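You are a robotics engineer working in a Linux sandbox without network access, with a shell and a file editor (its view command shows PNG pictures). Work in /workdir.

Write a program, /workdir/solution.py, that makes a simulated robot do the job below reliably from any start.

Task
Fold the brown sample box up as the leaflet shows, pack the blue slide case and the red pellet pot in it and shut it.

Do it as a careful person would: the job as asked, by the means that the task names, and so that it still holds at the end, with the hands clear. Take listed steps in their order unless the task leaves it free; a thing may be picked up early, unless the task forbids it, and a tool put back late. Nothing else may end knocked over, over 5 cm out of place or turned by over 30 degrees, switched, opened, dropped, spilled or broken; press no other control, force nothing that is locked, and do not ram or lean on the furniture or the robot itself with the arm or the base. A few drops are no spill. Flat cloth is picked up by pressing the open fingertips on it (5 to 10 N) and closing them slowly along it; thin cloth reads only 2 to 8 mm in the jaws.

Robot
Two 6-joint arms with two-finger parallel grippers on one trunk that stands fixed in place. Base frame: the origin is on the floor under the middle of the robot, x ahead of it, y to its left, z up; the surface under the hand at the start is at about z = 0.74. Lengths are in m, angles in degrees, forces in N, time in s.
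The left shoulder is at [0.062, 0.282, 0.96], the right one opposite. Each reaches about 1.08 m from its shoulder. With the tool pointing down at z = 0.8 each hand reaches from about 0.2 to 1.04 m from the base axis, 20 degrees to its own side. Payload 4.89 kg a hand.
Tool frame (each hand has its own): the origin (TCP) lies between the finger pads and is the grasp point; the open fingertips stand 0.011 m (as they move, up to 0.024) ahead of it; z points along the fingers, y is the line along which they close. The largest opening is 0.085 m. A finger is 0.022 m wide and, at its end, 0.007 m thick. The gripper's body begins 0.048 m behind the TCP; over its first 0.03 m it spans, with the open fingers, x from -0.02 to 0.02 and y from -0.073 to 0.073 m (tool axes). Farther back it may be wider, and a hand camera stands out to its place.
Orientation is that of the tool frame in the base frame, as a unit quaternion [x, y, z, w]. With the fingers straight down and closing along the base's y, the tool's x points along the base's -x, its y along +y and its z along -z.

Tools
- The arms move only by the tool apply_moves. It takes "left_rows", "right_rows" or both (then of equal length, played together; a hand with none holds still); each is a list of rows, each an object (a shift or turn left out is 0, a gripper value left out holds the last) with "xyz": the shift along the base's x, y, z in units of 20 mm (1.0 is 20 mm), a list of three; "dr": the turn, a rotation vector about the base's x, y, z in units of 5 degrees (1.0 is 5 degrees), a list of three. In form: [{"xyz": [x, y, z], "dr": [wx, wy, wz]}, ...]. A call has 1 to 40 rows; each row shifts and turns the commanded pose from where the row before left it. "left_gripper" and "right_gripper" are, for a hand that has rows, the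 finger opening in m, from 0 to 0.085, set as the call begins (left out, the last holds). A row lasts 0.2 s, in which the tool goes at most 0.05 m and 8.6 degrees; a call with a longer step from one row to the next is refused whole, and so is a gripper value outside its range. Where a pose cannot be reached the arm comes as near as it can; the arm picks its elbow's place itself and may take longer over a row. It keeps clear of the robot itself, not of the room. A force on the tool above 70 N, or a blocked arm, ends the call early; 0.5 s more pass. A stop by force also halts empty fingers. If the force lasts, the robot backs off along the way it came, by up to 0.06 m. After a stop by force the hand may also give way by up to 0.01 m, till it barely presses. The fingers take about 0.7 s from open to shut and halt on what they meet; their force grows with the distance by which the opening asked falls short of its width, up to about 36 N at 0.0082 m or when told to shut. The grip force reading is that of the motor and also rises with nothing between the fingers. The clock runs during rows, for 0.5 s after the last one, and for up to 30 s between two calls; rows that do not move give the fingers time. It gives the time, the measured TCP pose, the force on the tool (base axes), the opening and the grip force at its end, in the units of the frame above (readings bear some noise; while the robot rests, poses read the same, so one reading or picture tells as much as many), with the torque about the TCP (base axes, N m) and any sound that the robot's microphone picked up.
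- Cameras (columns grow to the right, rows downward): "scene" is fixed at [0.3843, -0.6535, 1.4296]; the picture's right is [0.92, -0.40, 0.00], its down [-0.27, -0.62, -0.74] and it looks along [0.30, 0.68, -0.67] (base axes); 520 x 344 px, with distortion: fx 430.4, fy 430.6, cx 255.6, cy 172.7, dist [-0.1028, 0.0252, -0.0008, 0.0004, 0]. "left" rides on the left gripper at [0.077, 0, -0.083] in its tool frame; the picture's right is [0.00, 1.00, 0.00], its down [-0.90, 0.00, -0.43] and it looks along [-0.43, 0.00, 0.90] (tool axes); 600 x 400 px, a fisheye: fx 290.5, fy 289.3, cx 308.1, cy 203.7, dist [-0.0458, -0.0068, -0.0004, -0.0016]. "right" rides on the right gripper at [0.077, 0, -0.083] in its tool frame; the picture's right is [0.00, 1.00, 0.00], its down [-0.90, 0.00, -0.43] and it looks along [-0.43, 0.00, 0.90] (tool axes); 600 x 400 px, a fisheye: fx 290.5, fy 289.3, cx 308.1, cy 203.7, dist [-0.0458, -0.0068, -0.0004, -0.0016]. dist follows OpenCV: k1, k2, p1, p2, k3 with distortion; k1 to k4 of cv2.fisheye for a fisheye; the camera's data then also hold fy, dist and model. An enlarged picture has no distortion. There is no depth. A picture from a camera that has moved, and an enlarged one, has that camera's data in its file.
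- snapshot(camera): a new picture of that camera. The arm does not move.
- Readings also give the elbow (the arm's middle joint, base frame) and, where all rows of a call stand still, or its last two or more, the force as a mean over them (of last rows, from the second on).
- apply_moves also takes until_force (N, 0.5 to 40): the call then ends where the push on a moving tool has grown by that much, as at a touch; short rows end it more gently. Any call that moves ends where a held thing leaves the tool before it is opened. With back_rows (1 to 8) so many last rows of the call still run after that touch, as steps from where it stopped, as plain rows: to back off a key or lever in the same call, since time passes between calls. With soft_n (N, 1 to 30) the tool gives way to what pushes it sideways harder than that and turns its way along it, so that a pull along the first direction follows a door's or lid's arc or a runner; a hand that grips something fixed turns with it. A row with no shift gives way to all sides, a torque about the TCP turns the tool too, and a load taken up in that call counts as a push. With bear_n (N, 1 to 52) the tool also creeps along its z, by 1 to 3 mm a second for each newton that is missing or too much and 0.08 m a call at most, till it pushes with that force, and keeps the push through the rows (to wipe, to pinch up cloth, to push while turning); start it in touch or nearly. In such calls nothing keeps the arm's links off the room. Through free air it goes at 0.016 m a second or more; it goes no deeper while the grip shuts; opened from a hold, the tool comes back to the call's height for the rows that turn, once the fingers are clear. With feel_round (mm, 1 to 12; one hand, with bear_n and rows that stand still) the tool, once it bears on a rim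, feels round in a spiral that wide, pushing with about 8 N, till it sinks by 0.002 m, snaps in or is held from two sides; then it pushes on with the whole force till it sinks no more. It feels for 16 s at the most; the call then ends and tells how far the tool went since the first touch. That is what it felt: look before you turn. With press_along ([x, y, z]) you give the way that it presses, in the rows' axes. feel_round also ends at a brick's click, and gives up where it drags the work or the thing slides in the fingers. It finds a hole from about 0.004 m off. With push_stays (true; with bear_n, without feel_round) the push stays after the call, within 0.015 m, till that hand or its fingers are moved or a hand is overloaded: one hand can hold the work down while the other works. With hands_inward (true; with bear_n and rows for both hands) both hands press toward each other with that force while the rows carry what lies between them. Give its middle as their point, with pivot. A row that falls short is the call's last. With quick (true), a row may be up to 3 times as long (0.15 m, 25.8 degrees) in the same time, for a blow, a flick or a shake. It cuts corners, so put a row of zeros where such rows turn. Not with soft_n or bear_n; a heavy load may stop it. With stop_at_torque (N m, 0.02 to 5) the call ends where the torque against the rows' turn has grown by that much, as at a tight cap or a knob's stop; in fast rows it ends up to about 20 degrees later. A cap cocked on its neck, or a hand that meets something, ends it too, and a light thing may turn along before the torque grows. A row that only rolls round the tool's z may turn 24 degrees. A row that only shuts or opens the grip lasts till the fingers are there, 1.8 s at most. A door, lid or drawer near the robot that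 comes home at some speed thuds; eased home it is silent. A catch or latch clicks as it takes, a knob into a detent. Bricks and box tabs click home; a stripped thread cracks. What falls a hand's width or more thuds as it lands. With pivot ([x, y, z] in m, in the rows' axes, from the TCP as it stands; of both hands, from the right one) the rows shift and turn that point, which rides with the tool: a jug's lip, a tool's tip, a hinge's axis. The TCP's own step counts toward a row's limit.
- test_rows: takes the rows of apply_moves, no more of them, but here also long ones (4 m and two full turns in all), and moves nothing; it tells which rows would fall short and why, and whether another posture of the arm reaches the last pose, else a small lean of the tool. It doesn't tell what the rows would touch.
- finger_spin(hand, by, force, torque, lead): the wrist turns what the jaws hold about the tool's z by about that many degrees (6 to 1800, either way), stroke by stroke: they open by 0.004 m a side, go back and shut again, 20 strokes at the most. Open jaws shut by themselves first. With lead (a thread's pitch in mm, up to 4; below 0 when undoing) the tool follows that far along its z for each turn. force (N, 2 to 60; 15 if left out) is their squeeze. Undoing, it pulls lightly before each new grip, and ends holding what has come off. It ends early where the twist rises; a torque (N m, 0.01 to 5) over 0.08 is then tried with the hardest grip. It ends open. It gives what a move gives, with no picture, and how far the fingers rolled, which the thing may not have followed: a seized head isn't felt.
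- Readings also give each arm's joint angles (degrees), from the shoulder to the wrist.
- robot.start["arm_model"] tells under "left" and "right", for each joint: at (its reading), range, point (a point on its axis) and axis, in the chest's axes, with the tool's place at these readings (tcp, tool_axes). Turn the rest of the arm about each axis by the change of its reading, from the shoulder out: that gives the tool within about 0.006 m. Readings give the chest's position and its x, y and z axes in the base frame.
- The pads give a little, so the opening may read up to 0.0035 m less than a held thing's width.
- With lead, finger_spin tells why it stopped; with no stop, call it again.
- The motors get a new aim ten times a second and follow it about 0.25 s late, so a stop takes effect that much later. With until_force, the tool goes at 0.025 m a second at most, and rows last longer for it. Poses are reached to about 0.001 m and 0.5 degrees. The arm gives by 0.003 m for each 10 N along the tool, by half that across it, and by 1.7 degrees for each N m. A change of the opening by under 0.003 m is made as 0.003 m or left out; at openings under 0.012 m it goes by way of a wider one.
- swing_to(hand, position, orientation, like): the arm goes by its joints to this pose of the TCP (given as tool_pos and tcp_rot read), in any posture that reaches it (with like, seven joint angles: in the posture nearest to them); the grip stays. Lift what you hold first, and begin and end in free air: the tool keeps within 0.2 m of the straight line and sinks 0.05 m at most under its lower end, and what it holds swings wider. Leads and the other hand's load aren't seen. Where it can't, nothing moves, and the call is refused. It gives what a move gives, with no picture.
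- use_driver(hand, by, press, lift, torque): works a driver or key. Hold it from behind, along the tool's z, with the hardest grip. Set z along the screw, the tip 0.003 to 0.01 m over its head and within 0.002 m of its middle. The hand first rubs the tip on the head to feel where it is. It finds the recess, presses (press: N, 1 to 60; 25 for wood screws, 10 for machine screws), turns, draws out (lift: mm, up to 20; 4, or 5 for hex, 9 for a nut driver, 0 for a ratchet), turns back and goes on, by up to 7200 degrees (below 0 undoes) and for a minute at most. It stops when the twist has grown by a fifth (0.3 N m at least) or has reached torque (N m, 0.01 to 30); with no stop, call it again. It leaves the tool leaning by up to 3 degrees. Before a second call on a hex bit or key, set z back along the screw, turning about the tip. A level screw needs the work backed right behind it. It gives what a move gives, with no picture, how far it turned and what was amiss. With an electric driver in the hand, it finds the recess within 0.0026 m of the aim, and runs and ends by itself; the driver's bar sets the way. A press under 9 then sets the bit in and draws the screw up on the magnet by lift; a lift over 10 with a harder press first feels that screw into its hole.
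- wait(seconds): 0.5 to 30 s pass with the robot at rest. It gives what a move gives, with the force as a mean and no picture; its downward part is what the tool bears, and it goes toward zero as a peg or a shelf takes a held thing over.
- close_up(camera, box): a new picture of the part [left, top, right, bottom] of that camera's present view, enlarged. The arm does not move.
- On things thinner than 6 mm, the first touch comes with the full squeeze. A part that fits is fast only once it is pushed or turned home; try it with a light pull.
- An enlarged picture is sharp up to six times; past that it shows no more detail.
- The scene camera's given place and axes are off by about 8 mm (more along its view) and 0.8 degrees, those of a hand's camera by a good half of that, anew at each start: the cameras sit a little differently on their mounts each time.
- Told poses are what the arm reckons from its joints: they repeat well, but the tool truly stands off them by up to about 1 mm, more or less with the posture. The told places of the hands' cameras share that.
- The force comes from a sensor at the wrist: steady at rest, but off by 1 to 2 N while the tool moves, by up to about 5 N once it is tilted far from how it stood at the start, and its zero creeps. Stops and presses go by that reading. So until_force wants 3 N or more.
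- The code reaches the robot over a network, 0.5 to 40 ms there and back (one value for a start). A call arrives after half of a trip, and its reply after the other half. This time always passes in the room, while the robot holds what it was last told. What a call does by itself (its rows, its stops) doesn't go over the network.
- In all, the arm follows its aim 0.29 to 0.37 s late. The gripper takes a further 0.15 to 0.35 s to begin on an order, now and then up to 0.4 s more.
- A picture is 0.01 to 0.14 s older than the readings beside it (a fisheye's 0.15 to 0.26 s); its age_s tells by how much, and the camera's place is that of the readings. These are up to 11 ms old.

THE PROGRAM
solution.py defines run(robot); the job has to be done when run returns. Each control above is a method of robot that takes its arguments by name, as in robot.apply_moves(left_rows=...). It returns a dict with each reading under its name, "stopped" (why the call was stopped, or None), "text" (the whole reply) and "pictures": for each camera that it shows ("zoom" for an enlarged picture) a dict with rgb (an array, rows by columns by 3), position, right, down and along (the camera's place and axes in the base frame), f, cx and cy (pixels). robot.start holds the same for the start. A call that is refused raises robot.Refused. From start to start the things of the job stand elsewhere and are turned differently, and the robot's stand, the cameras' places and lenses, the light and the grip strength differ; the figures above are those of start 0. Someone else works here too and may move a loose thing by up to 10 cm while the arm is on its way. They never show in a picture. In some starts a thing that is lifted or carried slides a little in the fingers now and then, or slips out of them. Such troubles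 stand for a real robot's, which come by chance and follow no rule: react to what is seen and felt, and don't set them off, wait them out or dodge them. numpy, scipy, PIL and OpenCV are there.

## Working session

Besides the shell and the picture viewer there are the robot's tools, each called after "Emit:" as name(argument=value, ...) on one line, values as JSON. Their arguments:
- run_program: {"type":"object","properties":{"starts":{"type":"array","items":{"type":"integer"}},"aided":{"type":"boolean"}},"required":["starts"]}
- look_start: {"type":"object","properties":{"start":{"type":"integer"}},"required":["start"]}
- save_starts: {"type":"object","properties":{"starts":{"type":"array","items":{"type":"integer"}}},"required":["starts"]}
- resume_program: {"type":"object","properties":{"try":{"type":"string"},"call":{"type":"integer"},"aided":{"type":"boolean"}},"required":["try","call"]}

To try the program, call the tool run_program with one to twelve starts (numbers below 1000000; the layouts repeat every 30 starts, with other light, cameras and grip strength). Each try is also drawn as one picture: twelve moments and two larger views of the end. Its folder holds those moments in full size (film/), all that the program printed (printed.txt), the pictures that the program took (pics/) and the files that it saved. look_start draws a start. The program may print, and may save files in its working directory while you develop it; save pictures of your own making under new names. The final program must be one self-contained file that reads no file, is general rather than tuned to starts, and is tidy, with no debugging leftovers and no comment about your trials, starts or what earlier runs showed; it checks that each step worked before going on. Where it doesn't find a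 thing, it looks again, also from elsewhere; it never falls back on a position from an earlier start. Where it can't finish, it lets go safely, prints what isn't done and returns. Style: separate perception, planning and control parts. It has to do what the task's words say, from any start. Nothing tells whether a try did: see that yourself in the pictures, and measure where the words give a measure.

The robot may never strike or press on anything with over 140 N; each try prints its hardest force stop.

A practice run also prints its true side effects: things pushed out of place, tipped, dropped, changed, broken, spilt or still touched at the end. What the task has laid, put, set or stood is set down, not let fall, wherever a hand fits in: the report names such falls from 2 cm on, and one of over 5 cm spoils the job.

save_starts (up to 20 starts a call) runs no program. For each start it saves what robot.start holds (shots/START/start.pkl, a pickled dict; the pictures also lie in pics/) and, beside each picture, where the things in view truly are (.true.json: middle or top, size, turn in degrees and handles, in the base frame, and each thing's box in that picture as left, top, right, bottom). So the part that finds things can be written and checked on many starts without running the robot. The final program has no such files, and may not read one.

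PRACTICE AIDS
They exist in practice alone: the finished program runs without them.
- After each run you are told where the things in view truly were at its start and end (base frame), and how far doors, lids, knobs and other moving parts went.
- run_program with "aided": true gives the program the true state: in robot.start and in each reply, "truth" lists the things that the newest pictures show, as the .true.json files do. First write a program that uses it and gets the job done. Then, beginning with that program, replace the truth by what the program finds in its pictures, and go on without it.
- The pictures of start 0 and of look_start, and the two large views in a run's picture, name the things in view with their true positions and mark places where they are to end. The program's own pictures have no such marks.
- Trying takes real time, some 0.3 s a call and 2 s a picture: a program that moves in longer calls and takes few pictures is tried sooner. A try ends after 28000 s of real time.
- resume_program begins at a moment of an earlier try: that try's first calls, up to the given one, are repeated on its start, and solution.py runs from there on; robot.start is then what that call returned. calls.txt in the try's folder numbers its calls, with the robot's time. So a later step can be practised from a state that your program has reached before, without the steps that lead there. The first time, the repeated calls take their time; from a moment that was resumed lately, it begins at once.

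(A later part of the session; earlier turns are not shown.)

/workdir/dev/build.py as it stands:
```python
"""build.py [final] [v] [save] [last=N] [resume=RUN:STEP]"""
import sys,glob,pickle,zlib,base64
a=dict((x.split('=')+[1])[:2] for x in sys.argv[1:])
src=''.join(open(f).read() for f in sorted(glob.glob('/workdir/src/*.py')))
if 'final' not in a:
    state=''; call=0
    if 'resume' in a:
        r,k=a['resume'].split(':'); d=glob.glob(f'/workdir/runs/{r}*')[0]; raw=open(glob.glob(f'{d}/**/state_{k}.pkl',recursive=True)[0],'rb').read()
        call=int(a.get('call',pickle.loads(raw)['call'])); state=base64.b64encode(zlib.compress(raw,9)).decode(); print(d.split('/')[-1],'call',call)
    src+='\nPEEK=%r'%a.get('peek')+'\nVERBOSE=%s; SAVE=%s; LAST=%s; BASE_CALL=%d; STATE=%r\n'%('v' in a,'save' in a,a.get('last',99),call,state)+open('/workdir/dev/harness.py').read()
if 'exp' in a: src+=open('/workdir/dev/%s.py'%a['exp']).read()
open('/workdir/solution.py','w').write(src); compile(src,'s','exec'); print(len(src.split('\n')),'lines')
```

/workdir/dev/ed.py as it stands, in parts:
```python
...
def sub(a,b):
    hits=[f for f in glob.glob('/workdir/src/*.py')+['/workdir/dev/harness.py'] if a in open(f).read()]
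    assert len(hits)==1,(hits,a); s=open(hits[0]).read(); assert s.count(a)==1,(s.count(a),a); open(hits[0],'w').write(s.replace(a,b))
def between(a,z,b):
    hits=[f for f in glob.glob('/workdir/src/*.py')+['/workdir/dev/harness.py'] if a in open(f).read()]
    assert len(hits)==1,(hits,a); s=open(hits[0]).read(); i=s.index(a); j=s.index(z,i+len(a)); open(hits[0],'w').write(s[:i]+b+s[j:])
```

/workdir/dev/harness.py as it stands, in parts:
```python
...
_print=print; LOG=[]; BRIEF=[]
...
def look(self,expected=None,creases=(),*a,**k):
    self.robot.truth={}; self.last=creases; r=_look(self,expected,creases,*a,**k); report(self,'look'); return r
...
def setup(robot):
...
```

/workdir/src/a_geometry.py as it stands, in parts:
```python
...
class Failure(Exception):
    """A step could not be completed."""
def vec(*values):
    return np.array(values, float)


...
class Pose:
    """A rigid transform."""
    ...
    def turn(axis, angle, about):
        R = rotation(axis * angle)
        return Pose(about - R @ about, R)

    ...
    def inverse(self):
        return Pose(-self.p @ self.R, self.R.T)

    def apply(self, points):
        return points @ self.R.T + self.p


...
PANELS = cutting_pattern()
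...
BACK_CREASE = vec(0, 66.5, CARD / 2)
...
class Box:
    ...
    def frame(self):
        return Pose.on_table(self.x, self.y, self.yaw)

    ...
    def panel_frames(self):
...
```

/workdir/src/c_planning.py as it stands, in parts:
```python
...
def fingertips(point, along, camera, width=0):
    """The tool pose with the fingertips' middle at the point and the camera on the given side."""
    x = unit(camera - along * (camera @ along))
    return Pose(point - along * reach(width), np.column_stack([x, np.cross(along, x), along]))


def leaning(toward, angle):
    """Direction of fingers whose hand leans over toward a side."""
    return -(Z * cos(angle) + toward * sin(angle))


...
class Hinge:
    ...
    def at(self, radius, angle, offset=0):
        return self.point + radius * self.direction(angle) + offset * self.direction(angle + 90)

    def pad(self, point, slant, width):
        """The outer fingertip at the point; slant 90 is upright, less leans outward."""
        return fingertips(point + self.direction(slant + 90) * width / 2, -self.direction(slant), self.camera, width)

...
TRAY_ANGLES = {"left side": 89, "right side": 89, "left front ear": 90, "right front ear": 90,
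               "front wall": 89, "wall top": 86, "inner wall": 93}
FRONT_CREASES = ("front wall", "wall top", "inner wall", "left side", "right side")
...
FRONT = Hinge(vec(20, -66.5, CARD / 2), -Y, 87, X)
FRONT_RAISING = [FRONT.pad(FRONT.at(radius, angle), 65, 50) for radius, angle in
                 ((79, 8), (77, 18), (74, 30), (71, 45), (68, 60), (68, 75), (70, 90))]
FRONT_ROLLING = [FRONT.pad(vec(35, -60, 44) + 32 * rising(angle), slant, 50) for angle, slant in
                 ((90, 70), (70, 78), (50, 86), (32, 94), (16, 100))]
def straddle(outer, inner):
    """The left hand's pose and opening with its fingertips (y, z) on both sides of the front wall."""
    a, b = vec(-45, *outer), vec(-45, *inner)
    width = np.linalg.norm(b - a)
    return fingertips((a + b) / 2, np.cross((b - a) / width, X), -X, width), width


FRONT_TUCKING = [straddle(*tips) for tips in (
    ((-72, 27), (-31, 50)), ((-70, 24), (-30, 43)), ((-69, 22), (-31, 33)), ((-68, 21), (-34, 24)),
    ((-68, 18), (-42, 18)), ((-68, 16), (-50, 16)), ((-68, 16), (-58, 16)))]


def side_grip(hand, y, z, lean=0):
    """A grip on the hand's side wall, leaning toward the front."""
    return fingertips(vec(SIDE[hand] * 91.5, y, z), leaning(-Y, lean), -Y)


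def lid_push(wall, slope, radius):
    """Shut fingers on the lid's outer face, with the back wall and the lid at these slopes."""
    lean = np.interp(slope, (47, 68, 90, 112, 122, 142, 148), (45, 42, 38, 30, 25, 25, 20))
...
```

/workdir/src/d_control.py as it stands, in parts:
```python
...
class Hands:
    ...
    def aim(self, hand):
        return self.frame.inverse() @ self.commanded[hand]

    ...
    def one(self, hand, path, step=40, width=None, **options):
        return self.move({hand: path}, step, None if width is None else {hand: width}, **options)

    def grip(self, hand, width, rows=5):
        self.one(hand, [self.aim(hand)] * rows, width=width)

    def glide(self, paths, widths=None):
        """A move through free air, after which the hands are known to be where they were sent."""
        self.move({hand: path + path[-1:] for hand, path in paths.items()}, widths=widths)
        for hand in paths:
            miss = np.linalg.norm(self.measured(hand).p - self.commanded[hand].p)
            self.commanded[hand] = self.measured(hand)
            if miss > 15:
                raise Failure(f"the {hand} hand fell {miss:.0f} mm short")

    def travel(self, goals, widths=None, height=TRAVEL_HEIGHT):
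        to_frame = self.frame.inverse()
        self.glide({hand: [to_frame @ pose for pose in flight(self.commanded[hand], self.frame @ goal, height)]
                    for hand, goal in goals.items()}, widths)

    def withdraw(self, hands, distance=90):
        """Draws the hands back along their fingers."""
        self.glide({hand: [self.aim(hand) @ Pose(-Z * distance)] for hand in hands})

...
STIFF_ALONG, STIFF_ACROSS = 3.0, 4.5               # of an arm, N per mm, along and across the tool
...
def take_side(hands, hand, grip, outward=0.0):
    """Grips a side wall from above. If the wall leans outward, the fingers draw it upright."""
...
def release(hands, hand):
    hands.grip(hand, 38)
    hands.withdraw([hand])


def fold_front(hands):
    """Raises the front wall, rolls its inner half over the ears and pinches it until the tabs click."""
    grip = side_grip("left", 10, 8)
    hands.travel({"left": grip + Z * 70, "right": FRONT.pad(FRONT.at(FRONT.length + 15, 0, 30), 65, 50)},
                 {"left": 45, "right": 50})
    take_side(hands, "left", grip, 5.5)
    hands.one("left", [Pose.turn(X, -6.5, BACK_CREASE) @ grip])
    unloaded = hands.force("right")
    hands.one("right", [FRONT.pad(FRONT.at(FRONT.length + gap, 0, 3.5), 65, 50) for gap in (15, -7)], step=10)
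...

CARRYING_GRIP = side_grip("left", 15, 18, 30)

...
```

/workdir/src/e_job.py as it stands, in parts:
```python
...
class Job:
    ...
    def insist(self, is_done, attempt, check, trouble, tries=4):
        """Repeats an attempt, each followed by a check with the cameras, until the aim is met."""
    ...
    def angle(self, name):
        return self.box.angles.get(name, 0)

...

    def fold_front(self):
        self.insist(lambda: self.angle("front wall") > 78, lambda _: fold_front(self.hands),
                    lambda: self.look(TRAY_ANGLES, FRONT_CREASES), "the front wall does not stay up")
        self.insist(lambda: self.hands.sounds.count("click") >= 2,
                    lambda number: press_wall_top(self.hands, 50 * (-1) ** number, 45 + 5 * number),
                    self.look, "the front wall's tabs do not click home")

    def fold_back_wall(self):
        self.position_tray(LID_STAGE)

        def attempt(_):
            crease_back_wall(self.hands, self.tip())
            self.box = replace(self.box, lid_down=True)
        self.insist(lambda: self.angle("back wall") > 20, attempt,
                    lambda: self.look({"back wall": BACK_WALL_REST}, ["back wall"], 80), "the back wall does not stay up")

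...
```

```bash
cd /workdir; for s in 0 2 4; do echo "#### $s"; sed -n '/== 4/,/== 5/p' runs/039_start$s/log.txt | cut -c1-175 | head -64; done
```

```text
#### 0
== 4 fold the front wall up and over (call 88, 249 s real)
    [89] l [-91.1   9.1  80.9] e[ 0.3 -1.   0.8] F[-0.2  0.1  0. ] w44.7 r [  19.9 -146.6   40.9] e[-0.1 -0.5 -1.2] F[ 0.8 -0.4 -0.5] w50.5
    [90] l [-97.4  10.   10.1] e[-0.5 -0.   0. ] F[-0.4 -0.3 -0.2] w44.7
    [91] l [-90.4   9.4   7.9] e[ 1.  -0.7  0.1] F[-0.9 -0.4 -0.2] w18.0
    [92] l [-90.5   9.2   9.7] e[ 1.1 -0.9  1.8] F[-0.  -0.5  6.8] w2.9
    [93] l [-90.5  11.8  15.4] e[1.  0.5 1.2] F[-0.8 -0.3  3.5] w2.9
    [94] r [  20.  -124.1   15.7] e[-0.1 -0.2  0.1] F[ 1.8  0.8 -0.2] w50.5
    [95] l [-90.6  11.4   9.7] e[0.9 1.3 6.8] F[-1.2  0.4 19.5] w2.9
    [96] r [  20.3 -110.7   49.5] e[ 0.3 -2.6  0.3] F[ 3.5 -4.6 -0.8] w51.3
    [97] r [ 19.7 -46.2  84.5] e[-0.3 -2.2  2.4] F[ 2.4 -3.4  2.7] w50.5
    [98] r [34.7 -5.3 52.8] e[-0.3 -0.7  4.2] F[-0.1 -0.1  7.7] w50.8
    [99] l [-90.4  11.    8.6] e[1.1 0.9 0.7] F[0.8 3.9 2.6] w3.2
    [100] l [-90.6   9.4   9.2] e[ 1.1 -0.6  0. ] F[-0.1  0.1 -0.4] w38.0
    [101] l [-91.1   9.3  99. ] e[ 0.5 -0.7 -0.2] F[ 0.3  0.3 -0.7] w38.0
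    [102] l [-45.6 -51.3  45.9] e[-0.6  0.2 -0.5] F[-0.4 -0.1  0.2] w46.7
    [103] l [-44.7 -50.3  41.6] e[0.3 1.2 2.9] F[-2.6  1.5  6.6] w48.1
    [104] r [84.8 -5.4 79.3] e[-0.3 -0.8  0.8] F[0.3 0.1 0.8] w50.5
    [105] r [96.   0.1 14.3] e[-0.9 -0.   0.2] F[0.2 0.9 1.3] w45.2
    [106] r [92.4 -0.3 11.2] e[ 0.8 -0.3 -0.6] F[1.  0.2 0.8] w18.3
    [107] r [92.1 -0.3 11.6] e[ 0.5 -0.3 -0.3] F[ 2.  -1.1  0.7] w3.2
    [108] l [-44.1 -48.8  35.3] e[0.9 1.1 1.7] F[-0.9 -0.1  3.8] w44.7
    [109] l [-44.4 -49.1  29.1] e[0.6 0.8 1.5] F[0.3 0.7 2.8] w40.0
    [110] l [-44.2 -50.3  25.8] e[0.8 0.6 3.3] F[-0.6 -0.7  7.1] w34.5
    [111] l [-44.4 -54.6  20.3] e[0.6 0.5 2.4] F[0.2 1.8 3.9] w23.5
    [112] l [-44.  -57.6  17.6] e[1.  1.4 1.6] F[-0.6  2.8  3.1] w20.0
    [113] l [-43.7 -60.6  18.1] e[1.3 2.1 2. ] F[-0.7  3.2  3.7] w17.7
    [114] l [-43.2 -59.1  18.6] e[1.8 3.4 2.5] F[-0.7  3.   0.9] w18.0
    [115] l [-44.  -60.4  18.6] e[0.9 2.3 2.6] F[-1.5  0.3  2.2] w9.3
    [116] l [-44.  -60.2  18.6] e[0.9 2.2 2.6] F[ 0.3  0.1 -0.2] w13.9
    [117] r [91.9  0.  12.9] e[ 0.3  0.  -0.3] F[1.2 0.2 0.7] w38.0
    [118] r [ 92.   -0.3 102.8] e[ 0.4 -0.3 -0.4] F[0.6 0.3 0.6] w38.0
    [119] r [ 34.8 -61.5  56.1] e[-0.2  0.6  0.1] F[ 0.2 -0.7  0.8] w0.0
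    [120] r [ 34.8 -61.   49.1] e[-0.2  0.8  9.8] F[ 1.  -1.7 24.5] w0.0
    [121] r [ 64.9 -61.9 102.7] e[ 0.2  0.1 -0.1] F[-0.5 -0.5  0.4] w0.0
    [122] l [-43.9 -60.1  20. ] e[1.1 2.4 2.5] F[-0.1 -0.1  0. ] w38.0
    [123] l [-44.7 -62.6 107.8] e[0.3 0.4 0.3] F[-0.1  0.1 -0.2] w38.0
[126] look [501.4 147.2 -72.5] err [ 0.4 -0.3  0.6] tilt 0 | FW 90 WT 37 IW 100 LS 90 RS 90 | true LS 88 RS 89 FW 90 IW 108 WT 70 LBE 80 RBE 81 LFE 90 RFE 90
    [127] r [ 50.2 -62.2  55.8] e[ 0.3 -0.1 -0.2] F[-0.1 -0.3  1.8] w0.0
    [128] r [ 50.  -61.6  50.4] e[ 0.1  0.4 15.3] F[ 1.2 -9.1 38.1] w0.0
    [129] r [ 79.9 -62.4  97.7] e[ 0.2 -0.2 -0.7] F[0.7 0.9 0.4] w0.0
[132] look [501.4 143.2 -71.6] err [ 0.3 -0.5  0.6] tilt 0 |  | true LS 88 RS 88 FW 90 IW 107 WT 70 LBE 80 RBE 81 LFE 90 RFE 90
    [133] r [-49.7 -62.3  56.4] e[ 0.3 -0.4  0.3] F[0.2 0.  0.6] w0.0
    [134] r [-49.4 -61.1  50.2] e[ 0.8  0.9 16.8] F[ 5.2 -8.2 38.3] w0.0
    [135] r [-21.1 -62.3  95.8] e[-0.7 -0.2 -1. ] F[ 0.6 -0.2  0.5] w0.0
[138] look [503.3 138.2 -71. ] err [ 0.6 -0.3  0.8] tilt 0 |  | true LS 88 RS 88 FW 90 IW 107 WT 71 LBE 80 RBE 81 LFE 90 RFE 90
    [139] r [ 50.6 -62.1  55.6] e[ 0.5 -0.1 -0.4] F[-0.5 -1.2  1.1] w0.0
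    [140] r [ 50.6 -60.3  49.9] e[ 0.8  1.6 18.1] F[ 3.9 -7.5 43.2] w0.0
    [141] r [ 79.4 -61.5  95.7] e[-0.1  0.5  0.5] F[ 0.8 -0.2  0.6] w0.0
[144] look [503.  133.9 -70.1] err [ 0.3 -0.1  0.7] tilt 0 |  | true LS 88 RS 88 FW 90 IW 106 WT 71 LBE 80 RBE 81 LFE 90 RFE 90
    [145] r [-49.8 -61.9  55.8] e[ 0.2  0.2 -0.2] F[-0.7  0.2  1. ] w0.0
    [146] r [-49.8 -60.5  50.3] e[ 0.4  1.3 20.2] F[ 1.8 -7.3 46.5] w0.0
    [147] r [-20.7 -61.7  93.3] e[-0.3  0.4 -0.1] F[ 0.1 -0.3  0.4] w0.0
[150] look [505.1 128.4 -69.6] err [ 0.3 -0.3  0.6] tilt 0 |  | true LS 88 RS 88 FW 89 IW 106 WT 71 LBE 80 RBE 81 LFE 90 RFE 90
Gave up: the front wall's tabs do not click home. Not done: fold the front wall up and over; fold the back wall up; fold the lid's wings and flap; turn the box for packing; pa
END LS 88 RS 88 FW 89 IW 106 WT 71 LBE 80 RBE 81 LFE 90 RFE 90
#### 2
== 4 fold the front wall up and over (call 80, 245 s real)
    [81] l [-91.2   9.9  80.7] e[ 0.2 -0.   0.6] F[0.2 0.8 0.2] w45.2 r [  20.5 -145.6   41.5] e[ 0.6  0.3 -0.6] F[ 0.4 -0.  -0.8] w50.4
    [82] l [-97.5   9.8   9.8] e[-0.6 -0.2 -0.3] F[0.1 0.1 0.7] w45.2
    [83] l [-91.   10.1   7.6] e[ 0.6  0.  -0.2] F[ 0.1  0.1 -0.1] w18.0
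    [84] l [-90.9  10.    8.6] e[ 0.7 -0.1  0.7] F[-0.8 -1.   2.4] w2.9
    [85] l [-90.8  11.1  14.6] e[ 0.8 -0.2  0.4] F[0.5 1.  1.1] w2.9
    [86] r [  20.  -123.7   15.2] e[-0.1  0.1 -0.4] F[-0.1 -0.7 -0.8] w50.4
    [87] l [-90.6  11.6   8.4] e[0.8 1.5 5.5] F[-0.1  1.6 10.4] w2.9
    [88] r [  20.4 -108.7   48.6] e[ 0.4 -0.6 -0.5] F[ 1.5 -4.2 -1. ] w50.8
    [89] r [ 20.3 -43.9  82.3] e[ 0.2 -0.   0.2] F[ 0.  -2.8 -1.4] w50.4
    [90] r [34.7 -4.8 52.1] e[-0.3 -0.1  3.5] F[-0.3 -3.   4.6] w50.8
    [91] l [-91.   11.2   8. ] e[0.6 1.  0.1] F[ 1.5  3.3 -1.1] w3.2
    [92] l [-91.1  10.1   9.4] e[0.4 0.1 0.2] F[ 0.4  0.7 -0.6] w38.0
    [93] l [-91.1   9.9  99.4] e[ 0.5 -0.1  0.2] F[-0.3  0.3 -1.1] w38.0
    [94] l [-44.7 -51.6  47.2] e[ 0.3 -0.1  0.7] F[-0.4 -1.4  0. ] w46.8
    [95] l [-44.7 -50.5  41.7] e[0.3 0.8 2.9] F[-1.9  0.7  7.7] w48.1
    [96] r [85.2 -4.  79.1] e[0.2 0.6 0.6] F[ 0.6  0.5 -0.3] w50.4
    [97] r [97.2  0.6 14. ] e[ 0.2  0.6 -0.1] F[ 0.1  0.4 -0.1] w45.2
    [98] r [91.7  0.3 11.7] e[ 0.1  0.2 -0.1] F[1.5 0.4 0.1] w18.4
    [99] r [90.8 -0.4 11.9] e[-0.6 -0.5  0. ] F[ 1.1 -1.7  0.8] w3.2
    [100] l [-44.9 -49.4  34.9] e[0.  0.5 1.3] F[-0.3 -0.8  2.7] w44.8
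    [101] l [-44.7 -49.6  28.9] e[0.3 0.3 1.3] F[-0.6  0.2  4.7] w40.0
    [102] l [-44.5 -50.   24.5] e[0.5 0.9 2. ] F[0.8 2.3 5.1] w34.7
    [103] l [-44.3 -54.1  19.6] e[0.6 0.8 1.6] F[1.  3.8 4.9] w25.9
    [104] l [-44.4 -56.8  17.6] e[0.6 1.9 1.6] F[1.6 7.1 4.5] w20.0
    [105] l [-44.1 -59.5  17.7] e[0.7 3.  1.6] F[0.6 8.2 2.8] w18.0
    [106] l [-43.8 -58.9  18.8] e[1.  3.5 2.7] F[ 0.2  0.8 -0.4] w18.7
    [107] l [-43.6 -58.8  18.7] e[1.2 3.8 2.7] F[1.8 2.7 0.2] w9.5
    [108] l [-43.5 -58.6  18.6] e[1.3 3.8 2.6] F[ 0.4  1.1 -0.2] w14.0
    [109] r [91.   0.1 13.3] e[-0.4  0.1  0.1] F[ 0.7 -0.1 -0.9] w38.0
    [110] r [ 90.8   0.1 102.7] e[-0.6  0.1 -0.5] F[ 0.6 -0.  -0.9] w38.0
    [111] r [ 35.6 -62.   56.1] e[0.6 0.1 0.1] F[-0.2  0.8  0.5] w0.0
  [112] heard click, click
    [112] r [ 35.5 -60.7  48.3] e[0.7 1.2 8.9] F[-0.2 -1.9 19.4] w0.0
    [113] r [ 64.9 -61.6 102.6] e[ 0.3  0.5 -0.2] F[0.  1.4 0.4] w0.0
    [114] l [-43.4 -58.7  20.2] e[1.4 3.7 2.7] F[ 0.1  0.7 -0.3] w38.0
    [115] l [-44.8 -62.9 107.2] e[ 0.2  0.  -0.3] F[ 0.2 -0.3 -0.5] w38.0
[118] look [501.3 212.3 -70.2] err [0.7 0.5 0.2] tilt 0 | FW 87 WT 44 IW 96 LS 91 RS 90 | true LS 88 RS 88 FW 89 IW 99 WT 80 LBE 80 RBE 83 LFE 90 RFE 90
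== 5 fold the back wall up (call 118, 371 s real)
#### 4
== 4 fold the front wall up and over (call 81, 231 s real)
    [82] l [-92.2  10.4  80.4] e[-0.7  0.4  0.3] F[ 0.4 -0.5  0.2] w45.1 r [  21.1 -145.4   41.4] e[ 1.1  0.4 -0.6] F[ 0.3  0.6 -1.3] w49.9
    [83] l [-97.3  10.2  10. ] e[-0.3  0.1 -0.1] F[ 0.4 -0.5  0.1] w45.1
    [84] l [-92.   10.    7.6] e[-0.4 -0.1 -0.2] F[ 0.1 -0.5  0.3] w18.4
    [85] l [-91.7   9.9   9.2] e[-0.3  0.   1.3] F[ 1.1 -0.8  3.3] w2.9
    [86] l [-91.5  11.4  14.3] e[-0.2  0.2  0.1] F[1.1 0.7 0.9] w2.9
    [87] r [  19.8 -124.2   16.1] e[-0.2 -0.4  0.6] F[ 0.3 -0.2 -1.4] w49.9
    [88] l [-91.3  11.4   8.3] e[0.  1.4 5.4] F[ 0.5  1.2 14.1] w2.9
    [89] r [  20.1 -109.3   49.5] e[ 0.1 -1.2  0.3] F[ 2.6 -4.  -1.6] w51.2
    [90] r [ 20.3 -44.7  82.2] e[ 0.3 -0.7  0.1] F[ 0.  -2.6 -1.9] w50.8
    [91] r [34.6 -5.3 52.9] e[-0.4 -0.6  4.1] F[-1.8 -2.5  7.2] w51.6
    [92] l [-91.2  11.    8.1] e[0.2 0.9 0.2] F[1.3 3.6 2.2] w3.2
    [93] l [-90.9  10.9   9.7] e[0.4 0.8 0.5] F[-0.   0.4  0.5] w37.9
    [94] l [-91.8   9.6  99.7] e[-0.4 -0.3  0.5] F[ 0.5 -0.5  0.2] w37.9
    [95] l [-43.7 -51.4  46.2] e[ 1.2  0.1 -0.3] F[-0.2  0.4  2.8] w47.3
    [96] l [-44.6 -51.   41.4] e[0.4 0.4 2.6] F[2.2 0.4 8.3] w48.4
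    [97] r [85.5 -4.7 79. ] e[0.5 0.  0.5] F[-0.6  0.6  1.3] w50.4
    [98] r [96.4  0.5 13.6] e[-0.7  0.4 -0.5] F[-0.8  0.2  1.5] w45.1
    [99] r [91.6  0.6 12.7] e[0.3 0.5 0.9] F[-0.1  0.   1. ] w18.4
    [100] r [91.7 -0.3 12.1] e[ 0.2 -0.2  0.2] F[ 1.7 -1.2  1.7] w3.2
    [101] l [-45.5 -50.2  33.8] e[-0.5 -0.2  0.1] F[-0.9  0.8  4.9] w45.6
    [102] l [-45.3 -50.   28.4] e[-0.2  0.1  0.7] F[0.  1.2 4.9] w40.8
    [103] l [-45.3 -50.4  23.7] e[-0.4  0.5  1.1] F[0.2 0.5 6.1] w35.2
    [104] l [-45.1 -54.   19.6] e[-0.1  0.9  1.4] F[0.1 2.7 4.3] w28.8
    [105] l [-45.3 -57.5  17.1] e[-0.4  1.3  1. ] F[0.6 3.2 4.4] w20.8
    [106] l [-45.2 -60.6  16.8] e[-0.3  2.2  0.7] F[0.5 4.4 4.1] w19.9
    [107] l [-44.7 -59.2  17.8] e[0.1 3.4 1.6] F[-0.2  2.3  1.7] w21.1
    [108] l [-44.6 -59.7  17.6] e[0.2 2.9 1.5] F[-0.9  3.   0.2] w19.2
    [109] l [-44.6 -59.6  17.8] e[0.2 3.1 1.6] F[-0.6  2.3  1.4] w20.8
    [110] l [-44.8 -59.3  17.6] e[0.1 3.3 1.5] F[-1.3  1.9  3.2] w19.2
    [111] l [-44.6 -59.3  17.7] e[0.2 3.4 1.5] F[0.2 2.3 2.3] w21.1
    [112] l [-45.  -59.5  17.7] e[-0.3  3.1  1.6] F[-0.8  3.2 -0.2] w18.7
    [113] l [-44.6 -59.8  17.9] e[0.2 2.9 1.7] F[0.4 2.1 1.4] w21.1
Trying again: the inner wall does not come upright
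    [114] l [-44.7 -59.4  18.9] e[-0.   0.3 -0.1] F[-0.1  0.5  3.1] w36.4
    [115] r [91.  -0.2 12.3] e[0.2 0.5 0.4] F[-0.1 -0.3  0.8] w18.0
    [116] l [-45.8 -63.7 106.8] e[-0.4 -2.4 -2.2] F[ 0.5 -0.8 -0.1] w36.0 r [ 91.4   1.1 102.3] e[0.6 1.  0.4] F[-0.6 -0.3  0.4] w18.0
[119] look [503.8 280.3 -77. ] err [0.2 0.8 0.4] tilt 0 | FW 52 WT 54 IW 39 LS 67 RS 70 | true LS 67 RS 67 FW 53 IW 36 WT 56 LBE 81 RBE 80 LFE 81 RFE 81
    [120] l [-92.2   9.7  79.9] e[-0.7 -0.3 -0.2] F[ 0.4 -0.7  0.6] w44.9 r [  19.7 -146.7   41.1] e[-0.4 -0.9 -0.9] F[ 0.1 -0.6 -0.6] w49.9
    [121] l [-97.3  10.1   9.5] e[-0.3  0.2 -0.6] F[ 0.1 -0.2  0.5] w44.9
    [122] l [-91.7   9.9   8.3] e[-0.2 -0.   0.5] F[-0.4 -0.3  0.9] w18.0
    [123] l [-91.2  10.3   9. ] e[0.3 0.3 1.1] F[-0.5 -1.   3.1] w2.9
    [124] l [-91.4  11.   14.6] e[ 0.2 -0.1  0.4] F[ 0.5 -0.2  1.5] w2.9
    [125] r [  20.8 -124.2   15.5] e[ 0.9 -0.3 -0. ] F[ 0.1 -0.2 -0.5] w49.9
    [126] l [-91.2  11.5   8. ] e[0.3 1.4 5.1] F[-0.   1.1 13.2] w2.9
    [127] r [  20.3 -108.3   49.6] e[ 0.3 -0.4  0.6] F[ 0.6 -0.8 -1.3] w49.9
Trying again: the front wall is not on the finger
    [128] l [-91.1  11.3   7.9] e[ 0.1 -0.1  0. ] F[-0.2 -0.6  0.4] w18.0
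    [129] r [  20.3 -109.5   52.1] e[ 0.   0.2 -0.4] F[ 0.7 -1.  -1.5] w64.8
    [130] l [-91.3   9.6  92.6] e[ 0.2 -1.2 -5.3] F[ 0.2 -0.8 -0.2] w18.0 r [  20.4 -147.   134.1] e[-0.2  0.6 -0.2] F[ 1.   0.5 -1.4] w65.3
[133] look [507.2 274.1 -75.9] err [0.2 1.  0.2] tilt 0 | FW 51 WT 58 IW 34 LS 70 RS 66 | true LS 67 RS 67 FW 52 IW 36 WT 56 LBE 81 RBE 80 LFE 81 RFE 81
    [134] l [-91.2   9.4  80.7] e[ 0.3 -0.4  0.6] F[ 0.6 -0.7  0.7] w44.9 r [  18.9 -145.4   41.3] e[-1.2  0.5 -0.7] F[-0.2  0.4 -0.8] w49.9
    [135] l [-97.2  10.1  10. ] e[-0.3  0.  -0.1] F[ 0.3 -0.8  0.9] w44.9
    [136] l [-91.3  10.1   8. ] e[0.2 0.1 0.2] F[ 0.3 -0.8  0.3] w18.0
    [137] l [-91.3  10.1   8.6] e[0.2 0.1 0.7] F[ 0.  -1.5  1.7] w2.9
    [138] l [-91.1  10.8  14.2] e[ 0.3 -0.3  0. ] F[-0.2 -1.3  1.3] w2.9
    [139] r [  20.5 -123.8   16. ] e[0.5 0.1 0.5] F[ 0.6 -0.8 -1.8] w49.9
    [140] l [-90.9  10.9   7.6] e[0.5 1.  4.7] F[ 1.2 -0.6 12.6] w2.9
    [141] r [  20.7 -108.6   49.5] e[ 0.7 -0.6  0.5] F[-0.1 -0.3 -2.2] w49.9
Trying again: the front wall is not on the finger
    [142] l [-90.9  10.9   7.5] e[ 0.1 -0.   0. ] F[ 0.2 -0.6  0.4] w18.0
    [143] r [  20.6 -110.    52.3] e[-0.1 -0.1 -0.2] F[ 0.  -0.2 -1.9] w65.3
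    [144] l [-91.6  10.6  92.9] e[-0.5 -0.7 -4.6] F[-0.1 -0.2  0.1] w18.0 r [  19.9 -147.5  134.4] e[-0.7  0.2  0.2] F[ 0.5  0.1 -1.3] w65.3
[147] look [509.5 267.7 -75.2] err [0.2 0.9 0.1] tilt 0 | FW 51 WT 57 IW 35 LS 69 RS 66 | true LS 67 RS 67 FW 52 IW 36 WT 56 LBE 81 RBE 80 LFE 81 RFE 81
```

```bash
cd /workdir; cat > dev/x1.py <<'E'

def run_(robot):
    job,hands=setup(robot)
    T=[straddle(*t) for t in (((-70,24),(-28,42)), ((-69,20),(-27,31)), ((-68.5,14),(-29,20)), ((-68,9),(-33,12)), ((-68,7),(-39,7)), ((-68,6),(-46,6)), ((-68,6),(-52,6)), ((-68,6),(-58,6)))]
    for pose,width in T[:-1]:
        hands.one('left',[pose]*2,step=5,width=width)
    hands.one('left',[T[-1][0]]*5,step=5,width=0)
    hands.grip('left',14)
    hands.grip('left',0)
    hands.grip('left',14)
    for l in LOG: _print(l[:150])
E
python3 dev/build.py v resume=039_start4:4 call=100 peek=left exp=x1
```

```text
039_start4 call 100
1444 lines
```

Emit:
resume_program(try="039_start4", call=100, aided=true)

```text
start 4: the program ran to its end; ended at 215 s after 22 calls; force stops 0; side effects: sample box inner is still touched; sample box right side is still touched; picture: runs/040_start4/film.png
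truly, at the start (base frame, m): brown sample box middle [0.567, 0.259, 0.741], turned -95.0 degrees; blue slide case middle [0.517, 0.024, 0.753], turned 33.0 degrees; brown sample box inside top [0.568, 0.259, 0.743], turned -95.0 degrees; red pellet pot middle [0.553, -0.041, 0.753], turned 19.0 degrees; grey sample tray middle [0.536, -0.011, 0.744], turned 29.0 degrees; brown sample box left side middle [0.577, 0.371, 0.741], turned to 0.0 degrees (shut 90.0, open 0.0); brown sample box left front ear middle [0.489, 0.379, 0.741], turned to -0.0 degrees (shut 90.0, open 0.0); brown sample box right back ear middle [0.642, 0.139, 0.741], turned to 0.0 degrees (shut 90.0, open 0.0); brown sample box left back ear middle [0.663, 0.362, 0.741], turned to 0.0 degrees (shut 90.0, open 0.0); brown sample box right side middle [0.556, 0.147, 0.741], turned to 0.0 degrees (shut 90.0, open 0.0); brown sample box right lid wing middle [0.728, 0.141, 0.741], turned to 0.0 degrees (shut 90.0, open 0.0); yellow lens cloth middle [0.73, -0.332, 0.762], its own corners [[0.696, -0.252, 0.741], [0.686, -0.324, 0.758], [0.746, -0.465, 0.741], [0.699, -0.349, 0.768]], 18% lying open; brown sample box right front ear middle [0.467, 0.156, 0.741], turned to -0.0 degrees (shut 90.0, open 0.0); brown sample box left lid wing middle [0.747, 0.344, 0.741], turned to 0.0 degrees (shut 90.0, open 0.0); brown sample box front wall middle [0.48, 0.267, 0.741], turned to -0.0 degrees (shut 90.0, open 0.0); brown sample box wall top middle [0.456, 0.27, 0.741], turned to -0.0 degrees (shut 90.0, open 0.0)
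truly, at the end (base frame, m): brown sample box middle [0.513, 0.281, 0.742], turned -78.0 degrees; blue slide case middle [0.517, 0.024, 0.753], turned 33.0 degrees; brown sample box inside top [0.515, 0.282, 0.743], turned -78.0 degrees; red pellet pot middle [0.553, -0.041, 0.753], turned 19.0 degrees; brown sample box right side middle [0.532, 0.192, 0.762], turned to 89.6 degrees (shut 90.0, open 0.0); brown sample box left front ear middle [0.437, 0.333, 0.763], turned to 89.5 degrees (shut 90.0, open 0.0); brown sample box inner wall middle [0.455, 0.269, 0.764], turned to 100.6 degrees (shut 90.0, open 0.0); brown sample box front wall middle [0.448, 0.267, 0.762], turned to 89.5 degrees (shut 90.0, open 0.0); brown sample box wall top middle [0.451, 0.268, 0.783], turned to 78.2 degrees (shut 90.0, open 0.0); brown sample box right front ear middle [0.465, 0.204, 0.762], turned to 89.5 degrees (shut 90.0, open 0.0); brown sample box right back ear middle [0.593, 0.228, 0.762], turned to 80.0 degrees (shut 90.0, open 0.0); brown sample box left side middle [0.494, 0.371, 0.762], turned to 88.3 degrees (shut 90.0, open 0.0); brown sample box left back ear middle [0.564, 0.363, 0.763], turned to 81.0 degrees (shut 90.0, open 0.0); brown sample box back wall middle [0.598, 0.3, 0.742], turned to 0.0 degrees (shut 90.0, open 0.0); brown sample box right lid wing middle [0.702, 0.218, 0.742], turned to 0.0 degrees (shut 90.0, open 0.0); brown sample box lid middle [0.678, 0.317, 0.742], turned to 0.1 degrees (shut 90.0, open 0.0)
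truly, parts that move: brown sample box left side turns from 90 (shut) to 0 (open) degrees: 0 at the start, 0 to 133.6 on the way, 88.3 at the end; brown sample box left front ear turns from 90 (shut) to 0 (open) degrees: -0 at the start, -0 to 160.2 on the way, 89.5 at the end; brown sample box right back ear turns from 90 (shut) to 0 (open) degrees: 0 at the start, 0 to 159.9 on the way, 80 at the end; brown sample box left back ear turns from 90 (shut) to 0 (open) degrees: 0 at the start, 0 to 160.5 on the way, 81 at the end; brown sample box right side turns from 90 (shut) to 0 (open) degrees: 0 at the start, 0 to 133.1 on the way, 89.6 at the end; brown sample box right lid wing turns from 90 (shut) to 0 (open) degrees: 0 at the start, 0 to 0 on the way, 0 at the end; brown sample box right front ear turns from 90 (shut) to 0 (open) degrees: -0 at the start, -0 to 160.1 on the way, 89.5 at the end; brown sample box left lid wing turns from 90 (shut) to 0 (open) degrees: 0 at the start, 0 to 0 on the way, 0 at the end
    [102] l [-45.3 -49.3  32.5] e[-0.3 -0.3 -0.4] F[-1.1 -0.8  5. ] w45.1 r [91.3 -0.2 12. ] e[-0.1  0.1  0. ] F[ 1.3 -0.6  1.6] w3.2 
           LS 8
    [104] l [-44.7 -48.   25.8] e[0.3 0.  0.4] F[-1.   0.1  5.7] w43.2 r [91.1 -0.2 12. ] e[-0.3  0.1  0. ] F[-0.3 -0.6  1.1] w3.2 
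           LS 90.5
    [106] l [-44.8 -48.2  17.6] e[0.1 0.6 0.5] F[2.1 1.  5.1] w40.8 r [91.  -0.3 12. ] e[-0.4 -0.   0. ] F[-0.6 -0.7  0.8] w3.2 
           LS 90.5 RS
    [108] l [-45.  -50.1  11.1] e[-0.1  0.4  0.6] F[-0.3  1.8  5.1] w35.5 r [91.  -0.3 12. ] e[-0.4 -0.   0. ] F[-0.7 -1.7  1. ] w3.2 
           LS 9
    [110] l [-44.8 -53.6   7.3] e[ 0.1 -0.1  0.2] F[0.5 2.1 4.5] w29.5 r [90.9 -0.5 12. ] e[-0.4 -0.2  0. ] F[-0.7 -1.9  1.5] w3.2 
           LS 90.3
    [112] l [-44.2 -55.6   6.9] e[0.7 1.5 0.7] F[2.1 3.4 5.1] w25.6 r [90.8 -0.9 11.8] e[-0.6 -0.6 -0.2] F[-1.5 -3.6  1.5] w3.2 
           LS 90.0 RS
    [114] l [-44.8 -58.1   6.8] e[0.1 1.7 0.6] F[1.3 5.5 4.3] w21.6 r [90.7 -1.2 11.8] e[-0.7 -0.9 -0.2] F[-1.4 -4.9  1.5] w3.2 
           LS 88.7 RS
    [116] l [-44.4 -62.8   6.3] e[0.5 0.3 0.3] F[1.5 2.6 3.9] w9.6 r [90.8 -0.9 11.8] e[-0.6 -0.6 -0.2] F[-0.4 -3.1  1. ] w3.2 
           LS 88.0 RS 
    [118] l [-45.2 -62.6   7.1] e[-0.2  0.4  1.1] F[ 1.4  1.3 -0.5] w13.9 r [90.8 -0.6 12.1] e[-0.5 -0.2  0.1] F[-0.9 -1.7  0.7] w3.2 
           LS 8
    [120] l [-44.7 -62.1   7.2] e[0.3 0.9 1.2] F[0.1 2.8 0.6] w9.6 r [91.  -0.8 12. ] e[-0.4 -0.4  0. ] F[-0.  -3.4  1.5] w3.2 
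           LS 88.3 RS 
    [122] l [-44.4 -62.8   6.9] e[0.6 0.3 0.9] F[-0.2  1.4 -0.2] w13.9 r [91.1 -0.5 12. ] e[-0.3 -0.1  0. ] F[ 0.6 -1.2  0.9] w3.2 
           LS 88.3
```

```bash
cd /workdir; grep -v "^    \[" runs/040_start4/log.txt | cut -c10-110
```

```text
  LS 88.1 RS 89.8 FW 90.6 IW 10.8 WT 83.6 LBE 81.0 RBE 80.0 LFE 96.5 RFE 90.1 [0.2 3.9 2. ] -78.0 t0
  LS 90.5 RS 90.0 FW 90.6 IW 13.2 WT 97.3 LBE 81.0 RBE 80.0 LFE 93.9 RFE 90.0 [-0.8  4.   2. ] -79.0 
  LS 90.5 RS 90.0 FW 90.7 IW 28.8 WT 98.2 LBE 81.0 RBE 80.0 LFE 92.6 RFE 90.1 [-0.8  4.   2. ] -79.0 
  LS 90.4 RS 90.0 FW 90.6 IW 42.5 WT 98.3 LBE 81.0 RBE 80.0 LFE 91.2 RFE 90.1 [-0.8  4.   1. ] -79.0 
  LS 90.3 RS 90.0 FW 90.6 IW 54.5 WT 98.1 LBE 81.0 RBE 80.0 LFE 90.0 RFE 90.0 [-0.8  4.   2. ] -78.0 
  LS 90.0 RS 89.9 FW 89.7 IW 58.6 WT 97.1 LBE 81.0 RBE 80.0 LFE 89.5 RFE 89.5 [-1.2  2.1  1. ] -77.0 
  LS 88.7 RS 89.7 FW 88.3 IW 75.7 WT 86.9 LBE 81.0 RBE 80.0 LFE 89.4 RFE 89.4 [-1.4  1.1  1. ] -77.0 
  LS 88.0 RS 89.6 FW 89.9 IW 108.6 WT 71.6 LBE 81.0 RBE 80.0 LFE 89.6 RFE 89.6 [-1.2  2.1  2. ] -78.0
  LS 88.2 RS 89.6 FW 89.5 IW 102.5 WT 76.2 LBE 81.0 RBE 80.0 LFE 89.6 RFE 89.5 [-1.   3.1  2. ] -78.0
  LS 88.3 RS 89.7 FW 89.6 IW 102.5 WT 78.0 LBE 81.0 RBE 80.0 LFE 89.5 RFE 89.5 [-0.2  1.9  2. ] -78.0
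  LS 88.3 RS 89.6 FW 89.5 IW 100.6 WT 78.2 LBE 81.0 RBE 80.0 LFE 89.5 RFE 89.5 [-0.   2.9  2. ] -78.0
```

```bash
cd /workdir; cat dev/ed.py; python3 - <<'E'
import sys; sys.path.insert(0,'dev')
from ed import *
between('FRONT_TUCKING = [','\n\ndef side_grip','''FRONT_TUCKING = [straddle(*tips) for tips in (
    ((-72, 27), (-31, 50)), ((-70, 24), (-28, 42)), ((-69, 20), (-27, 31)), ((-68.5, 14), (-29, 20)),
    ((-68, 9), (-33, 12)), ((-68, 7), (-39, 7)), ((-68, 6), (-46, 6)), ((-68, 6), (-58, 6)))]


def front_rerolling(box):
    """The finger's way onto and over an inner wall that has been bent before."""
    wall = (box.frame.inverse() @ box.panel_frames()[list(PANELS).index("inner wall")])
    touch, outward = wall.apply(vec(35, -144, 0)), -wall.R[:, 2]
    end = FRONT_ROLLING[-2]
    return [FRONT.pad(touch + outward * gap, 80, 50) for gap in (25, 3)], [end, FRONT_ROLLING[-1]]
''')
between('def fold_front(hands):','CARRYING_GRIP =','''def raise_front(hands):
    """The right hand lifts the flat front wall, while the left holds the box by its side."""
    grip = side_grip("left", 10, 8)
    hands.travel({"left": grip + Z * 70, "right": FRONT.pad(FRONT.at(FRONT.length + 15, 0, 30), 65, 50)},
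                 {"left": 45, "right": 50})
    take_side(hands, "left", grip, 5.5)
    hands.one("left", [Pose.turn(X, -6.5, BACK_CREASE) @ grip])
    unloaded = hands.force("right")
    hands.one("right", [FRONT.pad(FRONT.at(FRONT.length + gap, 0, 3.5), 65, 50) for gap in (15, -7)], step=10)
    hands.one("left", [grip + Z * -5], step=6)
    hands.one("right", FRONT_RAISING[:3], step=8)
    if np.linalg.norm(hands.force("right") - unloaded) < 2:
        raise Failure("the front wall is not on the finger")
    hands.one("right", FRONT_RAISING[3:] + FRONT_ROLLING, step=8)
    hands.one("left", [grip])
    release(hands, "left")


def raise_front_again(hands, approach, push):
    """The same for a front wall that has sprung back halfway."""
    grip = side_grip("left", 10, 8)
    hands.travel({"left": grip + Z * 70, "right": approach[0]}, {"left": 45, "right": 50})
    take_side(hands, "left", grip, 5.5)
    hands.one("right", approach + push, step=6)
    release(hands, "left")


def tuck_front(hands):
    """The left hand pinches the inner wall down over the ears; the right presses its tabs home."""
    astride, width = FRONT_TUCKING[0]
    hands.glide({"left": [astride + Z * 50, astride + Z * 8]}, {"left": width})
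    hands.one("left", [astride], step=5)
    hands.glide({"right": [hands.aim("right") + shift for shift in (Z * 10, vec(50, 0, 30))]})
    take_side(hands, "right", side_grip("right", 0, 12), 5.5)
    for pose, width in FRONT_TUCKING[1:-1]:
        hands.one("left", [pose] * 2, step=5, width=width)
    for _ in range(4):
        hands.one("left", [FRONT_TUCKING[-1][0]] * 5, step=5, width=0)
        if hands.width("left") < 10.5:
            break
        hands.grip("left", hands.width("left") + 4, rows=3)
    else:
        raise Failure("the inner wall does not come upright")
    release(hands, "right")
    hands.travel({"right": on_wall_top(6)}, {"right": 0}, height=80)
    unloaded = hands.force("right")
    hands.sounds = ""
    for force in (15, 25, 35, 35):
        hands.press("right", force, unloaded)
        hands.grip("left", 14)
        if hands.sounds.count("click") >= 2:
            break
        hands.grip("left", 0)
    else:
        raise Failure("the tabs do not click home")
    hands.press("right", 35, unloaded)
    hands.withdraw(["right"], 70)
    release(hands, "left")


''')
sub('''def side_grip(''','''def on_wall_top(above):
    return fingertips(vec(30, -61, 49 + above), leaning(X, 25), X)


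def side_grip(''')
sub('''    def glide(self''','''    def press(self, hand, force, unloaded):
        """Lowers a hand that is nearly in touch until it bears down with the force."""
        for _ in range(5):
            lacking = force - (self.force(hand) - unloaded)[2]
            if lacking < 2:
                return
            self.one(hand, [self.aim(hand) + Z * -(1 + lacking / STIFF_ALONG)], step=4)

    def glide(self''')
between('    def fold_front(self):','    def fold_back_wall','''    def fold_front(self):
        locked = False

        def attempt(_):
            nonlocal locked
            if self.angle("front wall") < 20:
                raise_front(self.hands)
            else:
                raise_front_again(self.hands, *front_rerolling(self.box))
            tuck_front(self.hands)
            locked = True
        self.insist(lambda: locked, attempt, lambda: self.look(TRAY_ANGLES, () if locked else FRONT_CREASES),
                    "the front wall does not lock")

''')
E
cat > dev/x1.py <<'E'

def run_(robot):
    job,hands=setup(robot)
    tuck_front(hands)
    job.look(TRAY_ANGLES)
    for l in LOG: _print(l[:150])
E
python3 dev/build.py v resume=039_start0:4 call=101 exp=x1
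```

```text
import glob
def sub(a,b):
    hits=[f for f in glob.glob('/workdir/src/*.py')+['/workdir/dev/harness.py'] if a in open(f).read()]
    assert len(hits)==1,(hits,a); s=open(hits[0]).read(); assert s.count(a)==1,(s.count(a),a); open(hits[0],'w').write(s.replace(a,b))
def between(a,z,b):
    hits=[f for f in glob.glob('/workdir/src/*.py')+['/workdir/dev/harness.py'] if a in open(f).read()]
    assert len(hits)==1,(hits,a); s=open(hits[0]).read(); i=s.index(a); j=s.index(z,i+len(a)); open(hits[0],'w').write(s[:i]+b+s[j:])
039_start0 call 101
1478 lines
```

Emit:
resume_program(try="039_start0", call=101, aided=true)

```text
start 0: the program ran to its end; ended at 234 s after 27 calls; force stops 0; side effects: none; picture: runs/041_start0/film.png
truly, at the start (base frame, m): brown sample box middle [0.517, 0.131, 0.741], turned -108.0 degrees; blue slide case middle [0.563, -0.196, 0.753], turned 62.0 degrees; brown sample box inside top [0.519, 0.13, 0.743], turned -108.0 degrees; red pellet pot middle [0.627, -0.236, 0.753], turned 48.0 degrees; brown sample box left back ear middle [0.635, 0.21, 0.741], turned to 0.0 degrees (shut 90.0, open 0.0); brown sample box left lid wing middle [0.713, 0.174, 0.741], turned to 0.0 degrees (shut 90.0, open 0.0); brown sample box left side middle [0.552, 0.237, 0.741], turned to 0.0 degrees (shut 90.0, open 0.0); brown sample box lid middle [0.678, 0.078, 0.741], turned to -0.0 degrees (shut 90.0, open 0.0); brown sample box back wall middle [0.6, 0.104, 0.741], turned to -0.0 degrees (shut 90.0, open 0.0); brown sample box left front ear middle [0.468, 0.265, 0.741], turned to -0.0 degrees (shut 90.0, open 0.0); brown sample box lid flap middle [0.752, 0.054, 0.741], turned to 0.0 degrees (shut 90.0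, open 0.0); grey sample tray middle [0.597, -0.217, 0.744], turned 58.0 degrees; brown sample box front wall middle [0.434, 0.158, 0.741], turned to -0.0 degrees (shut 90.0, open 0.0); brown sample box right lid wing middle [0.649, -0.02, 0.741], turned to 0.0 degrees (shut 90.0, open 0.0); brown sample box wall top middle [0.412, 0.166, 0.741], turned to -0.0 degrees (shut 90.0, open 0.0); brown sample box right back ear middle [0.564, -0.002, 0.741], turned to 0.0 degrees (shut 90.0, open 0.0)
truly, at the end (base frame, m): brown sample box middle [0.499, 0.146, 0.742], turned -73.0 degrees; blue slide case middle [0.563, -0.196, 0.753], turned 62.0 degrees; brown sample box inside top [0.501, 0.146, 0.743], turned -73.0 degrees; red pellet pot middle [0.627, -0.236, 0.753], turned 48.0 degrees; brown sample box right side middle [0.525, 0.058, 0.762], turned to 89.1 degrees (shut 90.0, open 0.0); brown sample box left side middle [0.472, 0.234, 0.762], turned to 89.1 degrees (shut 90.0, open 0.0); brown sample box left back ear middle [0.544, 0.231, 0.762], turned to 79.9 degrees (shut 90.0, open 0.0); brown sample box wall top middle [0.438, 0.128, 0.783], turned to 90.2 degrees (shut 90.0, open 0.0); brown sample box inner wall middle [0.442, 0.129, 0.762], turned to 88.9 degrees (shut 90.0, open 0.0); brown sample box right back ear middle [0.583, 0.099, 0.762], turned to 80.7 degrees (shut 90.0, open 0.0); brown sample box front wall middle [0.435, 0.127, 0.762], turned to 89.3 degrees (shut 90.0, open 0.0); brown sample box back wall middle [0.582, 0.171, 0.742], turned to -0.0 degrees (shut 90.0, open 0.0); brown sample box left lid wing middle [0.634, 0.293, 0.742], turned to 0.0 degrees (shut 90.0, open 0.0); brown sample box lid middle [0.661, 0.195, 0.742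], turned to 0.0 degrees (shut 90.0, open 0.0); brown sample box right lid wing middle [0.693, 0.098, 0.742], turned to 0.0 degrees (shut 90.0, open 0.0); brown sample box lid flap middle [0.735, 0.217, 0.741], turned to 0.0 degrees (shut 90.0, open 0.0)
truly, parts that move: brown sample box left back ear turns from 90 (shut) to 0 (open) degrees: 0 at the start, -0.4 to 157.2 on the way, 79.9 at the end; brown sample box left lid wing turns from 90 (shut) to 0 (open) degrees: 0 at the start, 0 to 0 on the way, 0 at the end; brown sample box left side turns from 90 (shut) to 0 (open) degrees: 0 at the start, 0 to 134.4 on the way, 89.1 at the end; brown sample box lid turns from 90 (shut) to 0 (open) degrees: -0 at the start, -0 to -0 on the way, 0 at the end; brown sample box back wall turns from 90 (shut) to 0 (open) degrees: -0 at the start, -0.2 to 5.9 on the way, -0 at the end; brown sample box left front ear turns from 90 (shut) to 0 (open) degrees: -0 at the start, -0.4 to 154.1 on the way, 89.5 at the end; brown sample box lid flap turns from 90 (shut) to 0 (open) degrees: 0 at the start, 0 to 0 on the way, 0 at the end; brown sample box front wall turns from 90 (shut) to 0 (open) degrees: -0 at the start, -0 to 90.8 on the way, 89.3 at the end
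    [102] l [-44.9 -50.7  46.4] e[0.1 0.8 0. ] F[-0.4 -0.2  0.3] w46.7
    [103] l [-44.8 -50.6  41.8] e[0.1 0.7 3. ] F[0.  1.9 6.2] w48.1
    [104] r [84.7 -5.3 79.5] e[-0.   0.1 -2.4] F[0.1 0.3 0.9] w50.5
    [105] r [96.5 -0.6 13.7] e[-0.4 -0.6 -0.4] F[0.3 0.7 1.5] w45.2
    [106] r [92.   0.8 12.9] e[0.3 0.8 1.1] F[1.7 0.5 1. ] w18.3
    [107] r [91.9  0.3 12.2] e[0.3 0.3 0.3] F[ 1.8 -1.1  1. ] w3.2
    [108] l [-45.  -48.7  34.2] e[-0.   0.3  0.9] F[-1.3 -0.1  3.4] w47.3
    [109] l [-45.2 -48.3  27.1] e[-0.2 -0.4  1.6] F[-0.1 -0.1  3.6] w43.5
    [110] l [-44.5 -48.7  19.1] e[ 0.5 -0.1  2.1] F[-1.7 -0.1  6.3] w40.0
    [111] l [-45.  -50.   12.3] e[-0.   0.4  1.8] F[0.4 1.1 5.5] w35.7
    [112] l [-44.6 -52.7   8.2] e[0.4 0.7 1.1] F[0.8 3.2 2.2] w29.9
    [113] l [-44.4 -56.1   7.1] e[0.4 0.8 1. ] F[0.2 3.9 1.4] w24.1
    [114] l [-44.5 -61.9   6.9] e[0.3 1.1 0.9] F[1.  4.2 0.4] w9.6
    [115] r [92.   0.4 13.6] e[0.4 0.3 0.4] F[0.9 0.6 0.7] w38.0
    [116] r [ 92.    0.6 104. ] e[0.3 0.5 0.8] F[1.1 0.4 0.9] w38.0
    [117] r [ 29.6 -60.8  54.5] e[-0.5  0.1 -0.5] F[0.7 0.6 1. ] w0.0
    [118] r [ 29.3 -60.7  50.6] e[-0.3  0.1  2.1] F[ 2.7 -2.3  6. ] w0.0
    [119] r [ 29.3 -60.7  50.3] e[-0.3  0.1  6.1] F[ 0.8 -3.  14.9] w0.0
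  [120] heard click, click
    [120] l [-45.3 -63.1   5.8] e[-0.3 -0.1 -0.2] F[ 0.1  0.8 -0.1] w14.5
    [121] r [ 29.5 -59.1  48.5] e[-0.1  1.6 13.2] F[ 3.6 -5.  30.4] w0.0
    [122] r [ 29.4 -59.1  48.3] e[-0.1  1.6 15.8] F[ 3.7 -7.2 38.3] w0.0
    [123] r [ 58.9 -60.7  96. ] e[-0.1  0.3 -0. ] F[ 0.7 -0.3  0.3] w0.0
    [124] l [-45.2 -62.9   7.2] e[-0.2  0.1 -0.3] F[ 0.1  0.2 -0.4] w38.3
    [125] l [-45.1 -62.8  97.2] e[-0.1  0.1 -0.3] F[-0.2  0.1 -0.3] w38.3
[128] look [499.6 145.8 -72.8] err [0.4 0.5 0.7] tilt 0 |  | true LS 89 RS 89 FW 89 IW 89 WT 90 LBE 80 RBE 81 LFE 90 RFE 90
```

```bash
cd /workdir; cat > dev/x1.py <<'E'

def run_(robot):
    job,hands=setup(robot)
    job.look(TRAY_ANGLES,FRONT_CREASES)
    job.fold_front()
    for l in LOG: _print(l[:130])
E
python3 dev/build.py v resume=039_start4:4 call=116 exp=x1
```

```text
039_start4 call 116
1478 lines
```

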